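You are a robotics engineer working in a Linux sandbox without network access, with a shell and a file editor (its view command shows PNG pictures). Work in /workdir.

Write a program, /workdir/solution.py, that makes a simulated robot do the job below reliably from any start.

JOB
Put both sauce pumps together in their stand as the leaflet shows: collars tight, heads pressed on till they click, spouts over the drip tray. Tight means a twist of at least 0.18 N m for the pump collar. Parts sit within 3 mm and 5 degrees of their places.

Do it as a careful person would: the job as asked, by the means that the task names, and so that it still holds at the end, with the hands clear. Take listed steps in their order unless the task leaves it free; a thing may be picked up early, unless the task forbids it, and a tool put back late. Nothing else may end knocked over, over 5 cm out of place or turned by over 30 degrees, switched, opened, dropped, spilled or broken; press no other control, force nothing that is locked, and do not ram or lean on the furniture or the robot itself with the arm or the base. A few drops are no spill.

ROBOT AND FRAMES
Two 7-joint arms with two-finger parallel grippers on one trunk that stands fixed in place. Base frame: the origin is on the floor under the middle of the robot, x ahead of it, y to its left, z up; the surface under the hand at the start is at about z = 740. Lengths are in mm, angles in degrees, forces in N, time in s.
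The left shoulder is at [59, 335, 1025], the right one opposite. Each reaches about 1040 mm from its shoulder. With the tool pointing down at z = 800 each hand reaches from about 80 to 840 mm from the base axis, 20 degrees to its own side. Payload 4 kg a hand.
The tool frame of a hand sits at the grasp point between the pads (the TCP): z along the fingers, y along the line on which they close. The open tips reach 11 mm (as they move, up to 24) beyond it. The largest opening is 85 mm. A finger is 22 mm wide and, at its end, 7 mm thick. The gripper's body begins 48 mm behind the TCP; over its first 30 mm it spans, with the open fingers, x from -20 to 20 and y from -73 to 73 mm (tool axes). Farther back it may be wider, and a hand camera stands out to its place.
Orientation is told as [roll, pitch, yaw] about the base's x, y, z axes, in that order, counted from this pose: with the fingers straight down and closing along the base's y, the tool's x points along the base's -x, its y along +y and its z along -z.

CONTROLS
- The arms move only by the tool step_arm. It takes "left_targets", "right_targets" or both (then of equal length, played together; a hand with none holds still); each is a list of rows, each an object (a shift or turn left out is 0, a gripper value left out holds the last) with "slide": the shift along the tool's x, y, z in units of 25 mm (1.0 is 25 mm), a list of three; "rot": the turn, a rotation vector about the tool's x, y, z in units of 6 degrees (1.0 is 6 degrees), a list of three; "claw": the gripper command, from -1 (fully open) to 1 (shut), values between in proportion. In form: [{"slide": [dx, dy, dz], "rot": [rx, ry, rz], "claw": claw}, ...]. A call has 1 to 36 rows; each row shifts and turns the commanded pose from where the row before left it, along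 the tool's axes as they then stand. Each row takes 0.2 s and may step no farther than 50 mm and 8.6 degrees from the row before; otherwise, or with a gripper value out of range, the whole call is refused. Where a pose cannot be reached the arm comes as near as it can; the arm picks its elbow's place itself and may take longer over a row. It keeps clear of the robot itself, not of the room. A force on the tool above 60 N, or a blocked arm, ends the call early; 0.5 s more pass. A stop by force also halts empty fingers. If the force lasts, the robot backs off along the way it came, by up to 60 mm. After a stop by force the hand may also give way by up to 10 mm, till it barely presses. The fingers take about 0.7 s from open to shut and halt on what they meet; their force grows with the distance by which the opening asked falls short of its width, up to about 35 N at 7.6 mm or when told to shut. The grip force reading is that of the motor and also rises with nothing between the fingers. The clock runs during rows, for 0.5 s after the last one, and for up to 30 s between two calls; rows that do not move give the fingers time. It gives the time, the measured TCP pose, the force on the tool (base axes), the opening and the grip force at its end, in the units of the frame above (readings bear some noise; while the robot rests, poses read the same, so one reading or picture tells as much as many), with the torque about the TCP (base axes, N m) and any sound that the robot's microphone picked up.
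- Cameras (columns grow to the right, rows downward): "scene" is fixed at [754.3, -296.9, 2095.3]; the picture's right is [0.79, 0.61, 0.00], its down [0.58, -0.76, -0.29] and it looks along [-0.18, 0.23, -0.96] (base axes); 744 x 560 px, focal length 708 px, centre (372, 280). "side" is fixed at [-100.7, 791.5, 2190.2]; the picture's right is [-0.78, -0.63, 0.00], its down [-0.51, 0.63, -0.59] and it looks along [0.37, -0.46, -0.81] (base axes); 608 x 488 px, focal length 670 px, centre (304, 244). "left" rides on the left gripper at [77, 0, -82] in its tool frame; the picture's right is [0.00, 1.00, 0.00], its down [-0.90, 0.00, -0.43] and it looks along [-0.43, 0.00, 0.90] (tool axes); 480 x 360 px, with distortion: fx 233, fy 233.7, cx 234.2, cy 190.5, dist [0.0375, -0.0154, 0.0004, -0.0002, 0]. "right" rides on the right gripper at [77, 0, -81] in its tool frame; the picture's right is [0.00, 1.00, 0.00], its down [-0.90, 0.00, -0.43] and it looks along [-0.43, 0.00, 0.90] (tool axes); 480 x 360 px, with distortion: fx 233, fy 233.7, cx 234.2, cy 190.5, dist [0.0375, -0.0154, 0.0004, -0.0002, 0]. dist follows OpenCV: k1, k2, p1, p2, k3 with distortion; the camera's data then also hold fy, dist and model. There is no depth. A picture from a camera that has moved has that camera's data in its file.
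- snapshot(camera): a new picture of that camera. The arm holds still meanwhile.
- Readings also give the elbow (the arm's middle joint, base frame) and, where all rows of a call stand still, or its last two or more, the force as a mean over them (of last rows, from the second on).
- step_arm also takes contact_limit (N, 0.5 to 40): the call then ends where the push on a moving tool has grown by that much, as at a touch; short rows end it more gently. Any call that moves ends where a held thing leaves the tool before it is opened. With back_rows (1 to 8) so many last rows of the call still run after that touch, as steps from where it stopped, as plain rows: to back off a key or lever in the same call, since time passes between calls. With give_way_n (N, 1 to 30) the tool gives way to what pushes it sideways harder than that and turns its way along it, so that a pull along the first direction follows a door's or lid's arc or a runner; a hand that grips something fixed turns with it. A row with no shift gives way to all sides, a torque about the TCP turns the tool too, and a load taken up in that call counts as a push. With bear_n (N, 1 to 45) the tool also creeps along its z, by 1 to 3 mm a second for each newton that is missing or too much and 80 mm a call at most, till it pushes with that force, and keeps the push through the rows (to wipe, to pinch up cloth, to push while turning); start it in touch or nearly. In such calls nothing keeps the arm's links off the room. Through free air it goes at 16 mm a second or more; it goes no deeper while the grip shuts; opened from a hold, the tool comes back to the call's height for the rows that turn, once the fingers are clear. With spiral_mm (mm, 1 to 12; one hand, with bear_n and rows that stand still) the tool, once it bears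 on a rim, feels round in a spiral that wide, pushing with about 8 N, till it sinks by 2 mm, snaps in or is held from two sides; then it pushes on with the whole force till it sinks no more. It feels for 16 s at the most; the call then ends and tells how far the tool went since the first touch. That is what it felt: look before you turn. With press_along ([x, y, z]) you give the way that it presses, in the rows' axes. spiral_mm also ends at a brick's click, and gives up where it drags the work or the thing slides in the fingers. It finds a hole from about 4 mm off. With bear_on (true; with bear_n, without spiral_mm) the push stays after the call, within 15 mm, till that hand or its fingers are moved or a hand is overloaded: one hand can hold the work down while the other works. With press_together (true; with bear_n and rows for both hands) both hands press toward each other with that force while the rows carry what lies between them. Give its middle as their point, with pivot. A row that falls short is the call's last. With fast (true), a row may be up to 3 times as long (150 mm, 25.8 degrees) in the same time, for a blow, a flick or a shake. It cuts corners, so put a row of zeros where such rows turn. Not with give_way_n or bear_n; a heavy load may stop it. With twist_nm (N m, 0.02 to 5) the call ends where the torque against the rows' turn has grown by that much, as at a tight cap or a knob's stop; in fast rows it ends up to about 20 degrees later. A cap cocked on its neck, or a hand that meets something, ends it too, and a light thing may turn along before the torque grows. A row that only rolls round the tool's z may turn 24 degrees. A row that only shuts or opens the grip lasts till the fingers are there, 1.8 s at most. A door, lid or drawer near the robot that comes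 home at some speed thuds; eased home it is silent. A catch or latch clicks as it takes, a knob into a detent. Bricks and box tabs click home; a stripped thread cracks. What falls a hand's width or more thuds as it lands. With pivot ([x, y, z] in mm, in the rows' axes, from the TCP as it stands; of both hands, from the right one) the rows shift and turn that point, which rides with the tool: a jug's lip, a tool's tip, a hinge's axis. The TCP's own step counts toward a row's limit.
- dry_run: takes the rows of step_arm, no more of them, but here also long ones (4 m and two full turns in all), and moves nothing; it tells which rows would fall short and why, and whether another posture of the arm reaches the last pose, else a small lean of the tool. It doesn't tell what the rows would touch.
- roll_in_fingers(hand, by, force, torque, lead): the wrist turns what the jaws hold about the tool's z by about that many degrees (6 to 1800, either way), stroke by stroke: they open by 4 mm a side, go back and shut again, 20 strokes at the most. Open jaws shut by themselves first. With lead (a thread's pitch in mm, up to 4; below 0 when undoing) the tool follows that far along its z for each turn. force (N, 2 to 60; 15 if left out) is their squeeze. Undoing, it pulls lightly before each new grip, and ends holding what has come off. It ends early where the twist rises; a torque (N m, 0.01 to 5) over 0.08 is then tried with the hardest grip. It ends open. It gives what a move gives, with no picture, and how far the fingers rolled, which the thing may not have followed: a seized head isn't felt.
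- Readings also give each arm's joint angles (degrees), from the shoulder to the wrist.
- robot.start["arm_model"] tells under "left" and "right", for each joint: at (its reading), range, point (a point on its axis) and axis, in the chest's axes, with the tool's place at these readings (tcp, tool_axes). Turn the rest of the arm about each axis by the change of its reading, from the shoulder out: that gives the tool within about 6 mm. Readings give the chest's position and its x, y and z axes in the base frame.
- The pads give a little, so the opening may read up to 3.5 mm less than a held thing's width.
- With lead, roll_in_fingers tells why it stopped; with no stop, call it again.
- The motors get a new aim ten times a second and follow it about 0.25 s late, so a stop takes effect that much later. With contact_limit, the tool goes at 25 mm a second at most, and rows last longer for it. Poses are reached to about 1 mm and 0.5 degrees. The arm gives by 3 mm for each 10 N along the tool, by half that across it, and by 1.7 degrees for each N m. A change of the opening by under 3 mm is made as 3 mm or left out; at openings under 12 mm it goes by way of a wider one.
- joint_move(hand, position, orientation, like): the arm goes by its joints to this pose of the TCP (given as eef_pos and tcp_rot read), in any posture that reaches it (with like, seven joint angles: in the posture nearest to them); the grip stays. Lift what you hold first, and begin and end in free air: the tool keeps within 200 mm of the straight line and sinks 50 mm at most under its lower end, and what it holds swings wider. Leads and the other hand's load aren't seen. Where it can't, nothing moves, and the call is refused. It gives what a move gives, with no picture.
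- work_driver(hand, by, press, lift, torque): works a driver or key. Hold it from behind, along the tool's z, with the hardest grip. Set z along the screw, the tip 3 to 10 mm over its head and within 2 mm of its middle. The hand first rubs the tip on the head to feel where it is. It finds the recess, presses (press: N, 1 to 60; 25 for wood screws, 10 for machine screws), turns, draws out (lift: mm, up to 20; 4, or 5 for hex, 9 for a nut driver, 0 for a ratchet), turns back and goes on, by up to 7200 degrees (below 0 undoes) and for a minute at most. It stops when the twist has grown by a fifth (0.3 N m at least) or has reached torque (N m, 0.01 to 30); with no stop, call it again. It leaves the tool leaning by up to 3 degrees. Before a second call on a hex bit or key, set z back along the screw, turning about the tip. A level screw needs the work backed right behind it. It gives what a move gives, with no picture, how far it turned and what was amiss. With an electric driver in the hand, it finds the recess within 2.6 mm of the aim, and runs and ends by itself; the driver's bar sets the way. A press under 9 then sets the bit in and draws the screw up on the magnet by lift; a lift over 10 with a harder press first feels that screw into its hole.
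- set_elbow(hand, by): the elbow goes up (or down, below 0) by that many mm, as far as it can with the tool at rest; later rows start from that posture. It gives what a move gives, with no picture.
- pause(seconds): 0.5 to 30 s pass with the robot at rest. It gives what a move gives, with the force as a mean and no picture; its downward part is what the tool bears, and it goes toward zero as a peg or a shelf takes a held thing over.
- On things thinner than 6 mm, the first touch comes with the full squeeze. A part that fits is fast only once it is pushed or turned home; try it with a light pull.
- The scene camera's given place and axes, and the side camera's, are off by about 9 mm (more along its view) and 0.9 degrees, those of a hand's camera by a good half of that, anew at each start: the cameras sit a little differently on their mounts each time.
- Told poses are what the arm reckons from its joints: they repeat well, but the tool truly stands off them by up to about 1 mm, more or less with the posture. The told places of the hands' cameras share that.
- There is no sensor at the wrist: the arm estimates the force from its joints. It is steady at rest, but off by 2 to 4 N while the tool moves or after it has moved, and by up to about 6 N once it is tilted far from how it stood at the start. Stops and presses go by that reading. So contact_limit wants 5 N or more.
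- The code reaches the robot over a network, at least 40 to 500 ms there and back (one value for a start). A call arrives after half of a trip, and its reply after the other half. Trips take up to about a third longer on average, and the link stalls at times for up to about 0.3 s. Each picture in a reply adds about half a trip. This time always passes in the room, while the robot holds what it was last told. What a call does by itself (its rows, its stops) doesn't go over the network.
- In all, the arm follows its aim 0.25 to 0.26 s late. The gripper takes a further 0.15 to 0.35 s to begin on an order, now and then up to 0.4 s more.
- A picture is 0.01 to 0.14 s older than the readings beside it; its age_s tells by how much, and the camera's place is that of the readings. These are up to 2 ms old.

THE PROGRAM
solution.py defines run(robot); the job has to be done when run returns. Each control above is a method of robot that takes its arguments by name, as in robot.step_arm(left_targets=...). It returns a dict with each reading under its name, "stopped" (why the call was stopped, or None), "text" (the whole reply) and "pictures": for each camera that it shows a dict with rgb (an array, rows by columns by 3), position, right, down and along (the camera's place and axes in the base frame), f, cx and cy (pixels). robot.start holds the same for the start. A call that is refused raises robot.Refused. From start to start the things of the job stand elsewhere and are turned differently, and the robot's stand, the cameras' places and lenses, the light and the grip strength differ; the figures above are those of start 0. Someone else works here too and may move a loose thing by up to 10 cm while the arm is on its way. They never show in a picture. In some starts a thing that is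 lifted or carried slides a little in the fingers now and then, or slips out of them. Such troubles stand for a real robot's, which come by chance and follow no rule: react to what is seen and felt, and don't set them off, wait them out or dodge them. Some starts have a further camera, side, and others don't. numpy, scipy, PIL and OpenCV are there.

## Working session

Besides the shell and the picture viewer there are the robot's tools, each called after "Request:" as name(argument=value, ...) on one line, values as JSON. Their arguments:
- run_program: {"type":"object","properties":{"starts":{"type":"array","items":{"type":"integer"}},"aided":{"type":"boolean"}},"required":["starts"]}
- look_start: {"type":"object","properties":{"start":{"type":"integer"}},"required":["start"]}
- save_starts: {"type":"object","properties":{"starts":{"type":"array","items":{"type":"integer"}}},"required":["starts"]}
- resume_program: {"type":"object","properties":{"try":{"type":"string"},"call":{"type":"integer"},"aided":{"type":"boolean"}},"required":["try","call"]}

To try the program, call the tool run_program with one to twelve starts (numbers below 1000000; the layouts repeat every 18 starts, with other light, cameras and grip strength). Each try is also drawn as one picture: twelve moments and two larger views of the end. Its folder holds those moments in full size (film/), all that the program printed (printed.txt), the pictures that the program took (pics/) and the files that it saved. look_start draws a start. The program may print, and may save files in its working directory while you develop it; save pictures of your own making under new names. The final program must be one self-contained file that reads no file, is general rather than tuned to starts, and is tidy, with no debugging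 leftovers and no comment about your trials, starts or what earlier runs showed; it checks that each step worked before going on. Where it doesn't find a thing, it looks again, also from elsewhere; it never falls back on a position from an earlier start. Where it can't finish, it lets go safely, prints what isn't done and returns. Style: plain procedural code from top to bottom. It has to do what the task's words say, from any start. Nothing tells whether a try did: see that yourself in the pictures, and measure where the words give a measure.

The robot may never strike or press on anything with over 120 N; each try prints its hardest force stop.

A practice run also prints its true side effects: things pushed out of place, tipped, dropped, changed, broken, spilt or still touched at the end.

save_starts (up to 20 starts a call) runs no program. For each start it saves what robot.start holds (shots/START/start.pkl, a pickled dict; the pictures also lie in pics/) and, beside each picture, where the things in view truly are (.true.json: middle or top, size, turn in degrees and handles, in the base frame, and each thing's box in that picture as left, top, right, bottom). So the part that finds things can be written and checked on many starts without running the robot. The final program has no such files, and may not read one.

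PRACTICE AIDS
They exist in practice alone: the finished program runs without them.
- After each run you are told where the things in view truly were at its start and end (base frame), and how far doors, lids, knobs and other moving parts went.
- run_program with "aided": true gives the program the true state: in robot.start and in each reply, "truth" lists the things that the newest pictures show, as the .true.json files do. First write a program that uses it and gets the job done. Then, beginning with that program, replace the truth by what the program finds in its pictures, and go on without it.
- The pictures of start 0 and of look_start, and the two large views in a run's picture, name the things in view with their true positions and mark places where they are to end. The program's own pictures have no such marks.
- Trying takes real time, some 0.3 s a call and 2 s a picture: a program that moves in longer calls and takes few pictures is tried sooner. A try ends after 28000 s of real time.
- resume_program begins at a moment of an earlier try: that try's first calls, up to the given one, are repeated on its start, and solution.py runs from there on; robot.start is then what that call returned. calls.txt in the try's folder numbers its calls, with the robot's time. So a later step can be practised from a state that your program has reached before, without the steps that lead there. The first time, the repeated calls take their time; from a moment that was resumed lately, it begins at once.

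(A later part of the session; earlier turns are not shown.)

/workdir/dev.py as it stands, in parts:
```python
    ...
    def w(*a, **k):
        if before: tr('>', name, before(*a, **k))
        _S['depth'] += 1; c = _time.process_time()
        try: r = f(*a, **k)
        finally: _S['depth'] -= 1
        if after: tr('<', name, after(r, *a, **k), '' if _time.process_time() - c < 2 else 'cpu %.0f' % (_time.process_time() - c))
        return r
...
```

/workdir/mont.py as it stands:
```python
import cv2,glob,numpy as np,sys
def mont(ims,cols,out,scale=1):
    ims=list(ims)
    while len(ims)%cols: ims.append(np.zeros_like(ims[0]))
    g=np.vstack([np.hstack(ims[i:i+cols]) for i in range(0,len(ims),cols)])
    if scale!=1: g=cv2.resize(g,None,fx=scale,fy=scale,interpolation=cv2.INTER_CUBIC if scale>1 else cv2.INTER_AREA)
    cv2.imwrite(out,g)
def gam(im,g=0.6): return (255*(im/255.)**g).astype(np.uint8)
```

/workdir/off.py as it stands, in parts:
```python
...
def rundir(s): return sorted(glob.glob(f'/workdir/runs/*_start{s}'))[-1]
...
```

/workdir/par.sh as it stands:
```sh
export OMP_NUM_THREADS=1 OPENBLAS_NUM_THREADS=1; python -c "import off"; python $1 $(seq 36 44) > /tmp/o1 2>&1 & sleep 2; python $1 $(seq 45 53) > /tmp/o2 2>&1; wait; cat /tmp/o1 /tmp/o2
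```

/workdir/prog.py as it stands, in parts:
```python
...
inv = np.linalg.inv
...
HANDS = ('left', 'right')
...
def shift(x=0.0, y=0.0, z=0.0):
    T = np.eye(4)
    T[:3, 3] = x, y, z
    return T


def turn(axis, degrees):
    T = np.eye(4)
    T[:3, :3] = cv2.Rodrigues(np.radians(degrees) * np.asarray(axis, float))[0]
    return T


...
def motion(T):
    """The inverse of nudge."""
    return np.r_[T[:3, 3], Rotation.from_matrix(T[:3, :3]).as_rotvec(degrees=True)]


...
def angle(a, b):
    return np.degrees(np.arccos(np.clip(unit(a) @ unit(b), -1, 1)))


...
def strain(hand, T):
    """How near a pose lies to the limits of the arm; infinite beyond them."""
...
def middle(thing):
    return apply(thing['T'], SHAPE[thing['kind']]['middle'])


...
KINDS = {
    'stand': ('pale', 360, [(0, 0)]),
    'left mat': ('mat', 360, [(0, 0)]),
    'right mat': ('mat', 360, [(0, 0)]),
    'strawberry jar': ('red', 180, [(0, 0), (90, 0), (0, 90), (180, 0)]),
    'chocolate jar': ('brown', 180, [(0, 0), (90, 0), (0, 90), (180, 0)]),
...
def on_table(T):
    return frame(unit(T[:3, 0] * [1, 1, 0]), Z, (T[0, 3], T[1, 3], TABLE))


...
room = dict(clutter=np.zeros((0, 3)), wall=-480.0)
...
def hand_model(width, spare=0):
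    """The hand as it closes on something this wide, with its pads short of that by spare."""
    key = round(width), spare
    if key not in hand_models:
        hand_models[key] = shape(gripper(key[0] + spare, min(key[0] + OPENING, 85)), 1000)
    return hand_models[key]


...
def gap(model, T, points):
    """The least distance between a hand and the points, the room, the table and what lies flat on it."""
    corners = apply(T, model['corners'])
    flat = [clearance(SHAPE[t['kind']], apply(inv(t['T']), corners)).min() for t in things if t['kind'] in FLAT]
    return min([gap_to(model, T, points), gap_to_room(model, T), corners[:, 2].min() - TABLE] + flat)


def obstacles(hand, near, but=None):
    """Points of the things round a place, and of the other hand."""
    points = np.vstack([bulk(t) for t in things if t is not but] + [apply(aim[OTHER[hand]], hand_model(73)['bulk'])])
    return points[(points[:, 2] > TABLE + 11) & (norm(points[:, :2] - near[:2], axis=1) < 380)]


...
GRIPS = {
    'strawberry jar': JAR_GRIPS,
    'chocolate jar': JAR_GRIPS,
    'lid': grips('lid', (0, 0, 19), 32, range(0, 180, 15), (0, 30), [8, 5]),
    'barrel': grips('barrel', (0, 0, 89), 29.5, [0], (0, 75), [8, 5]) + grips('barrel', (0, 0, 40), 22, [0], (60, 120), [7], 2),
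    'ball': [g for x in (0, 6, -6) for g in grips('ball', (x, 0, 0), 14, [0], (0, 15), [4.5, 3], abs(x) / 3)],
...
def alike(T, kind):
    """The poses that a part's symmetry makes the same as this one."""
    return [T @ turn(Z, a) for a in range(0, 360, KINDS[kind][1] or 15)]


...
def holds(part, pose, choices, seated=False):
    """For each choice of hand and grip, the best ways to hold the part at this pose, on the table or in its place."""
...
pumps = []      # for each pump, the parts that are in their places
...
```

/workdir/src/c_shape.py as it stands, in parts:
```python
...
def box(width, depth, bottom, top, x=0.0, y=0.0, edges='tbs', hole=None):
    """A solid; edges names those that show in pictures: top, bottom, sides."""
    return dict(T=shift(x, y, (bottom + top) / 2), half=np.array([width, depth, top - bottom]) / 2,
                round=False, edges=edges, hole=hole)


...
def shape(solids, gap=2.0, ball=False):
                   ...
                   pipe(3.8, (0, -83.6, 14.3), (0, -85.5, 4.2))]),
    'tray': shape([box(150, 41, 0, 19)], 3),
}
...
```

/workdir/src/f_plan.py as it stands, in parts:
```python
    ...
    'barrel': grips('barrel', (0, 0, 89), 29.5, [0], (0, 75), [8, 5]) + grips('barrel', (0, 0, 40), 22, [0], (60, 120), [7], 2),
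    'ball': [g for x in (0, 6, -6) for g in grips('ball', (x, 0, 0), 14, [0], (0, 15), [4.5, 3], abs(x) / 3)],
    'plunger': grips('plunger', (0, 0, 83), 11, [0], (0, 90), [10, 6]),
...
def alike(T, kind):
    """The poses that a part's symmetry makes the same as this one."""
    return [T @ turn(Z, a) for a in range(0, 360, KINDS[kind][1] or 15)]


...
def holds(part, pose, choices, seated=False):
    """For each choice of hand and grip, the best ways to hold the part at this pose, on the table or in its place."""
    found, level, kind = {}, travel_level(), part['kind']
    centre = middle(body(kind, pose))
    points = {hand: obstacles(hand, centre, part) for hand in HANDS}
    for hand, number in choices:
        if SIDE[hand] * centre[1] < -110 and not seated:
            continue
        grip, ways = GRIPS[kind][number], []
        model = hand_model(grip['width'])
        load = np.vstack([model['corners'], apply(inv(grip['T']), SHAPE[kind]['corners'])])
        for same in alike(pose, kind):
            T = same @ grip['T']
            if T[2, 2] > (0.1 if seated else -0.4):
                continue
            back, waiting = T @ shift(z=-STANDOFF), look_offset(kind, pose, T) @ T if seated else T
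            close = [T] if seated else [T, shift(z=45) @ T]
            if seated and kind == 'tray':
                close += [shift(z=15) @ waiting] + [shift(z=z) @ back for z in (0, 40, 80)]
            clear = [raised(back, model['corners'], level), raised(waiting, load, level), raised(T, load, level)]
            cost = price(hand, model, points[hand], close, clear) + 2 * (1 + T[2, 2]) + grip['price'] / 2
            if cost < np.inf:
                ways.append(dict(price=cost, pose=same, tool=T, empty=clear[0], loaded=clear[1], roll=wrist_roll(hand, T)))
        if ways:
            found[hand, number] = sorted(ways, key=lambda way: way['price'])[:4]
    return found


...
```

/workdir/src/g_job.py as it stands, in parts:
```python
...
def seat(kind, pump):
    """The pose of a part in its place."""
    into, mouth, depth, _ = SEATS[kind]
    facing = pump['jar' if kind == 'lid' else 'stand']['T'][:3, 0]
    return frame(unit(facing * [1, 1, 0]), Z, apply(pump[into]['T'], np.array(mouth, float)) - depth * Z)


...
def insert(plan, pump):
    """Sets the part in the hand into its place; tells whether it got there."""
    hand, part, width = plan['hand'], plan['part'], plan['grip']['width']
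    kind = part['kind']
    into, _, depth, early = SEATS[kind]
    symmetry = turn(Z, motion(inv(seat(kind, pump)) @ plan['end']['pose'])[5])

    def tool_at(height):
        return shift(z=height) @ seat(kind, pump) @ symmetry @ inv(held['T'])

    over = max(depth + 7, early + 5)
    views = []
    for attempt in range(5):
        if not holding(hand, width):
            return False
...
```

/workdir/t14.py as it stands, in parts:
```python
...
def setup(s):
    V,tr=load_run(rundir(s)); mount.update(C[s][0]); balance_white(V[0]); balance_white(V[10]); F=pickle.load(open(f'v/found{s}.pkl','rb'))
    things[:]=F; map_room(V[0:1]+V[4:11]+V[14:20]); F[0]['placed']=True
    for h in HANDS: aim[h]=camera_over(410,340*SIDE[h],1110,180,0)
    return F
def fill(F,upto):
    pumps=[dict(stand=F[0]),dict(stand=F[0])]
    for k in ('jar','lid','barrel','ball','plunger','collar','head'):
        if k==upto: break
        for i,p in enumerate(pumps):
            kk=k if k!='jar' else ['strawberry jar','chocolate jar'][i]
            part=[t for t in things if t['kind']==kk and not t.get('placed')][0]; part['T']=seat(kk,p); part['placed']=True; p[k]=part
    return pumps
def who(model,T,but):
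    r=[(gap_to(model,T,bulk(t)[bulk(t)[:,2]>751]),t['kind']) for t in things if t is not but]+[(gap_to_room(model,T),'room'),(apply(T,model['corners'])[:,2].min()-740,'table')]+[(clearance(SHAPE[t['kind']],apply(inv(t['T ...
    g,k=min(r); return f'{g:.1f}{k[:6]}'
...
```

View /workdir/v/a.png

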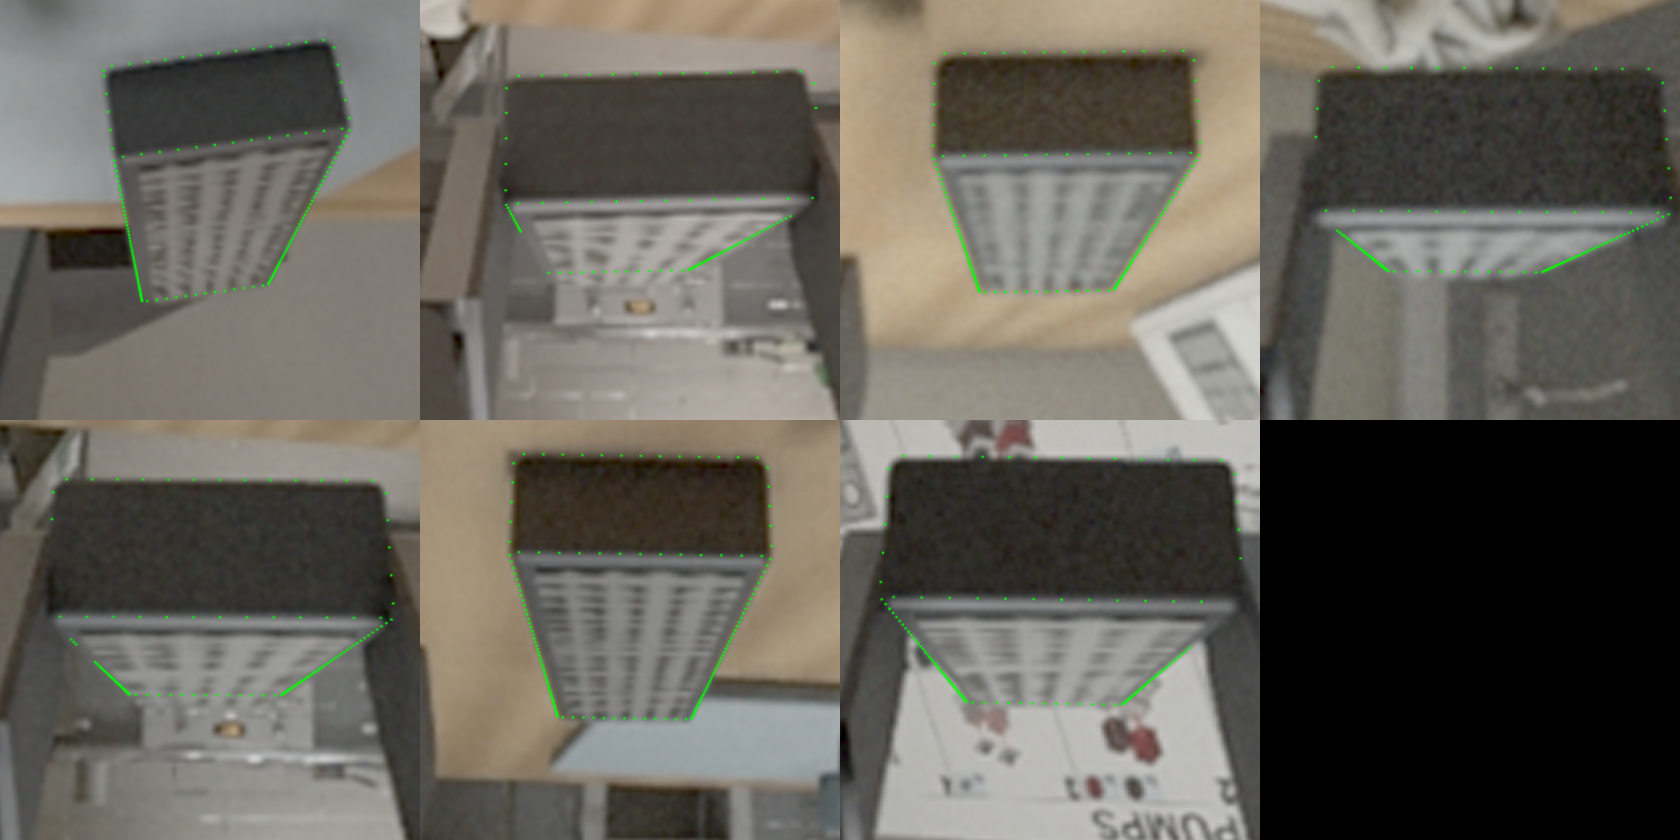

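```bash
cd /workdir && cat t10.py; python - <<'E'
import re
s=open('src/c_shape.py').read()
s=s.replace("shape([box(150, 41, 0, 19)], 3)","shape([box(149.3, 39.8, 0.8, 17)], 3)")
open('src/c_shape.py','w').write(s)
s=open('src/f_plan.py').read()
s=s.replace("""    return [T @ turn(Z, a) for a in range(0, 360, KINDS[kind][1] or 15)]""","""    tilts = (0, -15, 15, -30, 30) if kind == 'ball' else (0,)
    return [T @ turn(Z, a) @ turn(Y, tilt) for a in range(0, 360, KINDS[kind][1] or 15) for tilt in tilts]""")
s=s.replace("14, [0], (0, 15), [4.5, 3]","14, [0], (0, 0), [4.5, 3]")
s=s.replace("ways.append(dict(price=cost, pose=same, tool=T,","ways.append(dict(price=cost, pose=same, symmetry=inv(pose) @ same, tool=T,")
open('src/f_plan.py','w').write(s)
s=open('src/g_job.py').read()
s=s.replace("    symmetry = turn(Z, motion(inv(seat(kind, pump)) @ plan['end']['pose'])[5])\n","")
s=s.replace("@ symmetry @","@ plan['end']['symmetry'] @")
open('src/g_job.py','w').write(s)
E
bash par.sh t10.py | cut -c1-250
```

```text
from off import *
C=pickle.load(open('cal.pkl','rb')); BB=pickle.load(open('bodies.pkl','rb'))
def dist(a,b):
    return norm(middle(a)-middle(b)), angle(a['T'][:3,2],b['T'][:3,2])*(a['kind']!='ball')
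for s in map(int,sys.argv[1:]):
    V,tr=load_run(rundir(s)); B=BB[s]; balance_white(V[0]); balance_white(V[10]); t0=time.time(); txt=''
    for h in HANDS: mount[h]=np.eye(4)
    G=guesses('stand',(0,0),paint_volume(V[:1],'pale',10),12)
    R=[spot(body('stand',on_table(g['T'])),V[0]) for g in G[:8]]; sup,T=max(R,key=lambda r:r[0])
    eye=camera(V[0])[:3,3]; st=body('stand',on_table(shift(*(T[:3,3]-eye)*(TABLE-T[2,3])/(T[2,3]-eye[2]))@T)); e=motion(inv(B[0]['T'])@st['T'])
    txt+=f"st {sup:.2f} {e[[0,1,5]].round()}"
    SV=V[0:4]+V[10:14]; s0=[]
    for v in SV:
        u,T=spot(st,v); s0.append(u); v['own']=inv(camera(v))@st['T']@inv(T)@camera(v)
    calibrate(SV,[st],[[20,20,.5,.2,.2,5]],[1,1,1,.7,.7,.7]); txt+=f" {min(s0):.2f} {norm(motion(inv(B[0]['T'])@st['T'])):.1f} t{time.time()-t0:.0f}|"
    for v in V: v.pop('paints',0)
    VV=V[0:1]+V[4:11]+V[14:20]; F=[st]; vol={}; cl=clutter_map(VV,F)
    for k in ['left mat','right mat','strawberry jar','chocolate jar','tray']+[k for k in ['lid','head','collar','barrel','plunger','ball'] for _ in 'ab']:
        p=KINDS[k][0]
        if p not in vol: vol[p]=paint_volume(VV,p)*(1-cl)
        f=search(k,vol[p],VV,F,.15)
        if not f['score']: txt+=f' {k[:3]} NONE'; continue
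        F.append(f); b=[b for b in B if b['kind']==k]
        d=min(dist(f,q) for q in b) if b else (0,0)
        txt+=f" {k[:3]}{f['score']*100:.0f}"+(f"!!({d[0]:.0f},{d[1]:.0f})" if d[0]>2.5 or d[1]>5 else '')+(f"@{f['T'][1,3]:.0f}" if 'mat' in k else '')
    print(s,txt,round(time.time()-t0,1),flush=True)
    pickle.dump(F,open(f'v/found{s}.pkl','wb'))
    cv2.imwrite(f'v/cl{s}.png',(clutter_map(VV,F)*150+footprints(F,cl.shape)*100)[::-1,::-1])
36 st 0.80 [9. 1. 0.] 0.79 0.0 t2| lef68@246 rig64@-240 str80 cho78 tra85 lid91 lid89 hea93 hea85 col92 col81 bar83 bar80 plu69 plu63 bal102 bal86 15.6
37 st 0.82 [ 7.  4. -0.] 0.78 0.0 t2| lef74@245 rig67@-247 str90 cho76 tra95 lid96 lid93 hea100 hea96 col101 col101 bar83 bar85!!(0,8) plu76 plu69 bal109 bal101 16.0
38 st 0.72 [ 4. -5.  0.] 0.72 0.0 t2| lef76@246 rig71@-244 str95 cho81 tra98!!(3,2) lid101 lid97 hea100 hea99 col102 col99 bar93 bar91 plu78 plu76 bal114 bal113 14.9
39 st 0.79 [-10.   1.   0.] 0.78 0.0 t3| lef76@250 rig79@-241 str89 cho84 tra86!!(3,1) lid100 lid96 hea103 hea100 col108 col101 bar87 bar87 plu80 plu73 bal115 bal106 16.5
40 st 0.82 [-3. -2. -0.] 0.81 0.0 t3| lef79@245 rig82@-244 str94 cho83 tra89!!(3,6) lid102 lid93 hea106 hea102 col108 col103 bar96 bar86 plu76 plu75 bal118 bal112 17.5
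41 st 0.80 [ 7.  5. -0.] 0.80 0.0 t3| lef83@252 rig73@-246 str92 cho78 tra100 lid96 lid90 hea97 hea96 col106 col104 bar86 bar82 plu83 plu75 bal111 bal108 15.9
42 st 0.81 [ 1.  4. -0.] 0.80 0.0 t3| lef81@239 rig80@-243 str84 cho78 tra92 lid100 lid89 hea107 hea97 col106 col91 bar91 bar89 plu80 plu77 bal119 bal100 15.6
43 st 0.78 [1. 5. 0.] 0.70 0.0 t3| lef76@249 rig68@-246 str81 cho71 tra93 lid100 lid94 hea101 hea94 col95 col95 bar85 bar80 plu79 plu75 bal102 bal90 18.3
44 st 0.76 [-1. -0.  0.] 0.67 0.0 t3| lef75@196 rig74@-294 str82 cho67 tra82!!(3,1) lid93 lid92 hea91 hea95 col100 col93 bar92 bar78 plu68 plu65 bal108 bal98 18.7
45 st 0.65 [ 1. -1. -0.] 0.65 0.0 t2| lef73@195 rig75@-293 str79 cho72 tra91!!(3,1) lid98 lid88 hea101 hea95 col101 col87 bar86 bar86 plu74 plu67 bal113 bal96 17.5
46 st 0.76 [-0. -2.  0.] 0.76 0.0 t2| lef73@236 rig81@-229 str89 cho84 tra105 lid99 lid97 hea102 hea98 col107 col99 bar90 bar82 plu77 plu76 bal116 bal114 13.8
47 st 0.79 [ 5.  6. -0.] 0.79 0.0 t2| lef85@245 rig77@-243 str92 cho75 tra99!!(3,2) lid97 lid93!!(3,4) hea106 hea95 col109 col99 bar94 bar88 plu86 plu75 bal115 bal105 15.9
48 st 0.77 [-1. -3.  0.] 0.69 0.0 t3| lef83@246 rig77@-243 str88 cho76 tra92!!(3,5) lid97 lid41!!(371,14) hea99 hea90 col106 col103 bar92 bar91 plu77 plu77 bal111 bal105 16.9
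49 st 0.81 [4. 9. 1.] 0.81 0.0 t3| lef78@196 rig71@-283 str89 cho80 tra100!!(3,2) lid91 lid89 hea89 hea85 col95 col89 bar83 bar80 plu72 plu67 bal95 bal87 19.1
50 st 0.82 [-2. -2.  0.] 0.74 0.0 t3| lef69@245 rig81@-244 str92 cho83 tra82!!(3,1) lid98 lid93 hea103 hea101 col107 col97 bar100 bar86 plu80 plu67 bal111 bal106 18.8
51 st 0.83 [0. 2. 0.] 0.66 0.0 t3| lef76@245 rig75@-244 str84 cho78 tra83 lid96 lid84 hea96 hea92 col102 col94 bar89 bar83 plu78 plu75 bal109 bal90 17.2
52 st 0.75 [-3.  2.  0.] 0.75 0.0 t3| lef71@182 rig75@-295 str91 cho84 tra84!!(1,6) lid98 lid86 hea85 hea89 col97 col92 bar85 bar76 plu74 plu73 bal108 bal74 19.4
53 st 0.71 [-2. -0.  0.] 0.72 0.0 t2| lef69@245 rig73@-237 str83 cho87 tra89 lid94 lid94 hea99 hea97 col104 col91 bar91 bar87 plu71 plu70 bal107 bal103 15.6
```

```bash
cd /workdir && cat > t17.py <<'E'
from t14 import *
for s in map(int,sys.argv[1:]):
    F=setup(s); pumps=fill(F,''); tray=[t for t in things if t['kind']=='tray'][0]; goal=seat('tray',pumps[0])
    ch=list(itertools.product(HANDS,range(len(GRIPS['tray']))))
    e=holds(tray,goal,ch,True); st=holds(tray,tray['T'],ch)
    f=lambda o:[(h[0],n,round(w[0]['price'])) for (h,n),w in o.items()]
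    print(s,'stand',F[0]['T'][:2,3].round(),round(motion(F[0]['T'])[5]),'tray',middle(tray).round(),round(motion(on_table(tray['T']))[5]),'ends',f(e),'starts',f(st))
E
python -c "
from off import *
for i,g in enumerate(GRIPS['tray']): print(i,g['point'],g['T'][:3,2],g['T'][:3,0])"; python t17.py $(seq 36 53)
```

```text
0 [64.   0.  16.5] [-0.71  0.   -0.71] [-0.71  0.    0.71]
1 [64.   0.  16.5] [-0.87  0.   -0.5 ] [-0.5   0.    0.87]
2 [64.   0.  16.5] [-0.87  0.   -0.5 ] [ 0.5  -0.   -0.87]
3 [64.   0.  16.5] [-0.71  0.   -0.71] [ 0.71 -0.   -0.71]
4 [64.   0.  16.5] [ 0.71 -0.   -0.71] [ 0.71 -0.    0.71]
5 [ 0.  0. 12.] [ 0.26  0.   -0.97] [-0.97  0.   -0.26]
6 [ 0.  0. 12.] [ 0.  0. -1.] [-1.  0. -0.]
7 [ 0.  0. 12.] [-0.26  0.   -0.97] [-0.97  0.    0.26]
8 [45.  0. 12.] [ 0.26  0.   -0.97] [-0.97  0.   -0.26]
9 [45.  0. 12.] [ 0.  0. -1.] [-1.  0. -0.]
10 [45.  0. 12.] [-0.26  0.   -0.97] [-0.97  0.    0.26]
36 stand [618.   6.] -15 tray [ 374. -242.  760.] 67 ends [('l', 3, 9), ('r', 0, 12), ('r', 3, 8)] starts [('r', 5, 4), ('r', 6, 3), ('r', 7, 8), ('r', 8, 4), ('r', 9, 3), ('r', 10, 8)]
37 stand [482.  -5.] -21 tray [ 299. -292.  760.] 105 ends [('l', 3, 8), ('r', 0, 13), ('r', 3, 8)] starts [('r', 3, 3)]
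38 stand [454.  12.] -100 tray [ 374. -304.  759.] 111 ends [('l', 3, 8)] starts [('r', 3, 7), ('r', 5, 4)]
39 stand [473.   6.] 157 tray [ 355. -349.  760.] 94 ends [('r', 0, 10), ('r', 1, 15), ('r', 3, 8)] starts [('r', 2, 7), ('r', 3, 2), ('r', 5, 4), ('r', 6, 2), ('r', 7, 5), ('r', 8, 3), ('r', 9, 2), ('r', 10, 3)]
40 stand [374.   3.] 164 tray [ 327. -219.  761.] 20 ends [('r', 0, 12), ('r', 1, 16), ('r', 3, 8)] starts [('r', 5, 6), ('r', 6, 5), ('r', 8, 7)]
41 stand [483.  -7.] -15 tray [ 285. -305.  759.] 127 ends [('l', 3, 8), ('r', 3, 8)] starts [('r', 5, 4)]
42 stand [511. -12.] -95 tray [ 314. -215.  761.] 71 ends [('l', 0, 12), ('l', 3, 8), ('r', 3, 8)] starts [('r', 3, 6), ('r', 5, 3), ('r', 6, 4), ('r', 7, 8), ('r', 8, 3), ('r', 9, 5), ('r', 10, 8)]
43 stand [462. -24.] -93 tray [ 288. -278.  760.] 69 ends [('l', 3, 8), ('r', 3, 8)] starts [('r', 5, 4), ('r', 7, 9), ('r', 10, 9)]
44 stand [472. -52.] -143 tray [ 300. -347.  761.] 26 ends [('l', 0, 11), ('l', 1, 15), ('l', 3, 8)] starts [('r', 3, 11), ('r', 5, 10), ('r', 7, 14), ('r', 8, 9), ('r', 9, 7), ('r', 10, 15)]
45 stand [546. -56.] -91 tray [ 333. -205.  761.] 118 ends [('l', 0, 12), ('l', 3, 8), ('r', 0, 12), ('r', 3, 8)] starts [('r', 3, 2), ('r', 5, 3), ('r', 6, 3), ('r', 7, 5), ('r', 8, 1), ('r', 9, 2), ('r', 10, 4)]
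46 stand [493.  -4.] 180 tray [ 267. -313.  756.] 108 ends [('l', 3, 8), ('r', 0, 13), ('r', 3, 8)] starts [('r', 3, 8)]
47 stand [411.   3.] -33 tray [ 283. -305.  761.] 62 ends [('r', 0, 13), ('r', 3, 8)] starts [('r', 3, 3), ('r', 5, 3)]
48 stand [361.   3.] -121 tray [ 313. -243.  759.] 90 ends [('l', 0, 13), ('l', 3, 8)] starts [('r', 5, 5), ('r', 6, 5), ('r', 7, 8), ('r', 8, 5), ('r', 9, 5), ('r', 10, 8)]
49 stand [512. -36.] -180 tray [ 378. -345.  760.] 33 ends [('l', 3, 8), ('r', 3, 8)] starts [('r', 5, 3), ('r', 6, 3), ('r', 8, 3), ('r', 9, 4)]
50 stand [621.  -2.] 105 tray [ 384. -198.  761.] 80 ends [] starts [('r', 4, 9), ('r', 5, 4), ('r', 6, 2), ('r', 7, 6), ('r', 8, 4), ('r', 9, 2), ('r', 10, 6)]
51 stand [499.  -1.] -79 tray [ 309. -245.  761.] 90 ends [('l', 3, 8), ('r', 0, 12), ('r', 3, 8)] starts [('r', 3, 4), ('r', 5, 4), ('r', 6, 4), ('r', 7, 7), ('r', 8, 4), ('r', 9, 4), ('r', 10, 7)]
52 stand [503. -63.] -93 tray [ 286. -199.  758.] 64 ends [('l', 0, 13), ('l', 3, 8), ('r', 3, 8)] starts [('r', 3, 6), ('r', 5, 5), ('r', 8, 5), ('r', 9, 8)]
53 stand [559.  -4.] 167 tray [ 381. -279.  760.] 92 ends [('l', 3, 10), ('r', 0, 10), ('r', 1, 16), ('r', 3, 8)] starts [('r', 0, 9), ('r', 3, 3), ('r', 5, 4), ('r', 6, 3), ('r', 7, 5), ('r', 8, 4), ('r', 9, 2), ('r', 10, 6)]
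```

```bash
cd /workdir && rm -f v/a.png; cat > t18.py <<'E'
from t14 import *
F=setup(50); pumps=fill(F,''); tray=[t for t in things if t['kind']=='tray'][0]; goal=seat('tray',pumps[0]); m=hand_model(41)
for n in (0,3):
  for same in alike(goal,'tray'):
    T=same@GRIPS['tray'][n]['T']; back=T@shift(z=-55); w=shift(*-45*goal[:3,1])@T
    print(n,T[:3,3],[round(strain(h,T),1) for h in HANDS],[who(m,x,tray) for x in (T,shift(z=15)@w,shift(z=100)@w,back,shift(z=40)@back,shift(z=80)@back)])
c=room['clutter']; print(c[abs(c[:,1]-15)<6][::3])
for s in (37,50):
    F=setup(s); fill(F,'barrel'); t=[t for t in things if t['kind']=='barrel' and t['T'][2,2]<.5][0]; print(s,t['T'][:3,3],t['T'][:3,2])
    o=[]
    for n,g in enumerate(GRIPS['barrel']):
        for pose in alike(t['T'],'barrel'):
            T=pose@g['T']
            if T[2,2]<-.4: o.append((gap(hand_model(g['width']),T,obstacles('left',middle(t),t)),who(hand_model(g['width']),T,t),n,round(angle(g['T'][:3,2],-Z)),g['width'],[round(strain(h,T),1) for h in HANDS]))
    print([x[1:] for x in sorted(o)[::-1][:6]])
E
python t18.py; python - <<'E'
from off import *
ims=[]
for s in (37,50):
    fs=[f for f in sorted(glob.glob(rundir(s)+'/pics/*.png')) if not os.path.basename(f).startswith('000')]
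    ims+=[gam(cv2.imread(fs[i]),.6) for i in (0,5,15)]
mont(ims,3,'v/a.png',1)
E
```

```text
0 [652.93  86.58 777.91] [np.float64(1.3), inf] ['2.0Fstand', '17.0Fstand', '15.6head', '25.0ball', '25.0ball', '25.0ball']
0 [693.26 -62.22 777.91] [inf, np.float64(0.7)] ['1.9Fstand', '-12.6room', '3.5room', '19.5room', '25.0ball', '25.0ball']
3 [652.93  86.58 777.91] [np.float64(0.0), inf] ['2.0Fstand', '17.0Fstand', '15.6head', '25.0ball', '25.0ball', '25.0ball']
3 [693.26 -62.22 777.91] [inf, np.float64(0.4)] ['1.9Fstand', '-12.6room', '3.5room', '19.5room', '25.0ball', '25.0ball']
[[ 790.    10.   813.2]
 [ 790.    20.   813.2]
 [ 800.    10.   851.4]
 [ 800.    20.   851.4]
 [ 810.    10.   889.6]
 [ 810.    20.   889.6]
 [ 820.    10.   927.8]
 [ 820.    20.   927.8]
 [ 830.    10.   966. ]
 [ 830.    20.   966. ]
 [ 840.    10.  1004.2]
 [ 840.    20.  1004.2]
 [ 850.    10.  1042.4]
 [ 850.    20.  1042.4]
 [ 860.    10.  1080.6]
 [ 860.    20.  1080.6]]
37 [611.05 170.96 749.97] [ 0.94 -0.33  0.04]
[('4.0table', 29, 90, 22, [np.float64(0.0), inf]), ('4.0table', 24, 90, 22, [inf, inf]), ('2.2table', 25, 75, 22, [inf, inf]), ('1.5table', 30, 105, 22, [np.float64(1.0), np.float64(3.0)]), ('1.5table', 23, 105, 22, [inf, np.float64(3.2)]), ('-0.3table', 31, 120, 22, [inf, np.float64(0.3)])]
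50 [ 703.64 -310.38  751.17] [1.   0.03 0.04]
[('7.0table', 21, 75, 29.5, [inf, inf]), ('7.0table', 1, 75, 29.5, [inf, inf]), ('5.2table', 29, 90, 22, [inf, np.float64(0.0)]), ('5.2table', 24, 90, 22, [inf, inf]), ('4.7table', 19, 60, 29.5, [inf, inf]), ('4.7table', 3, 60, 29.5, [inf, inf])]
```

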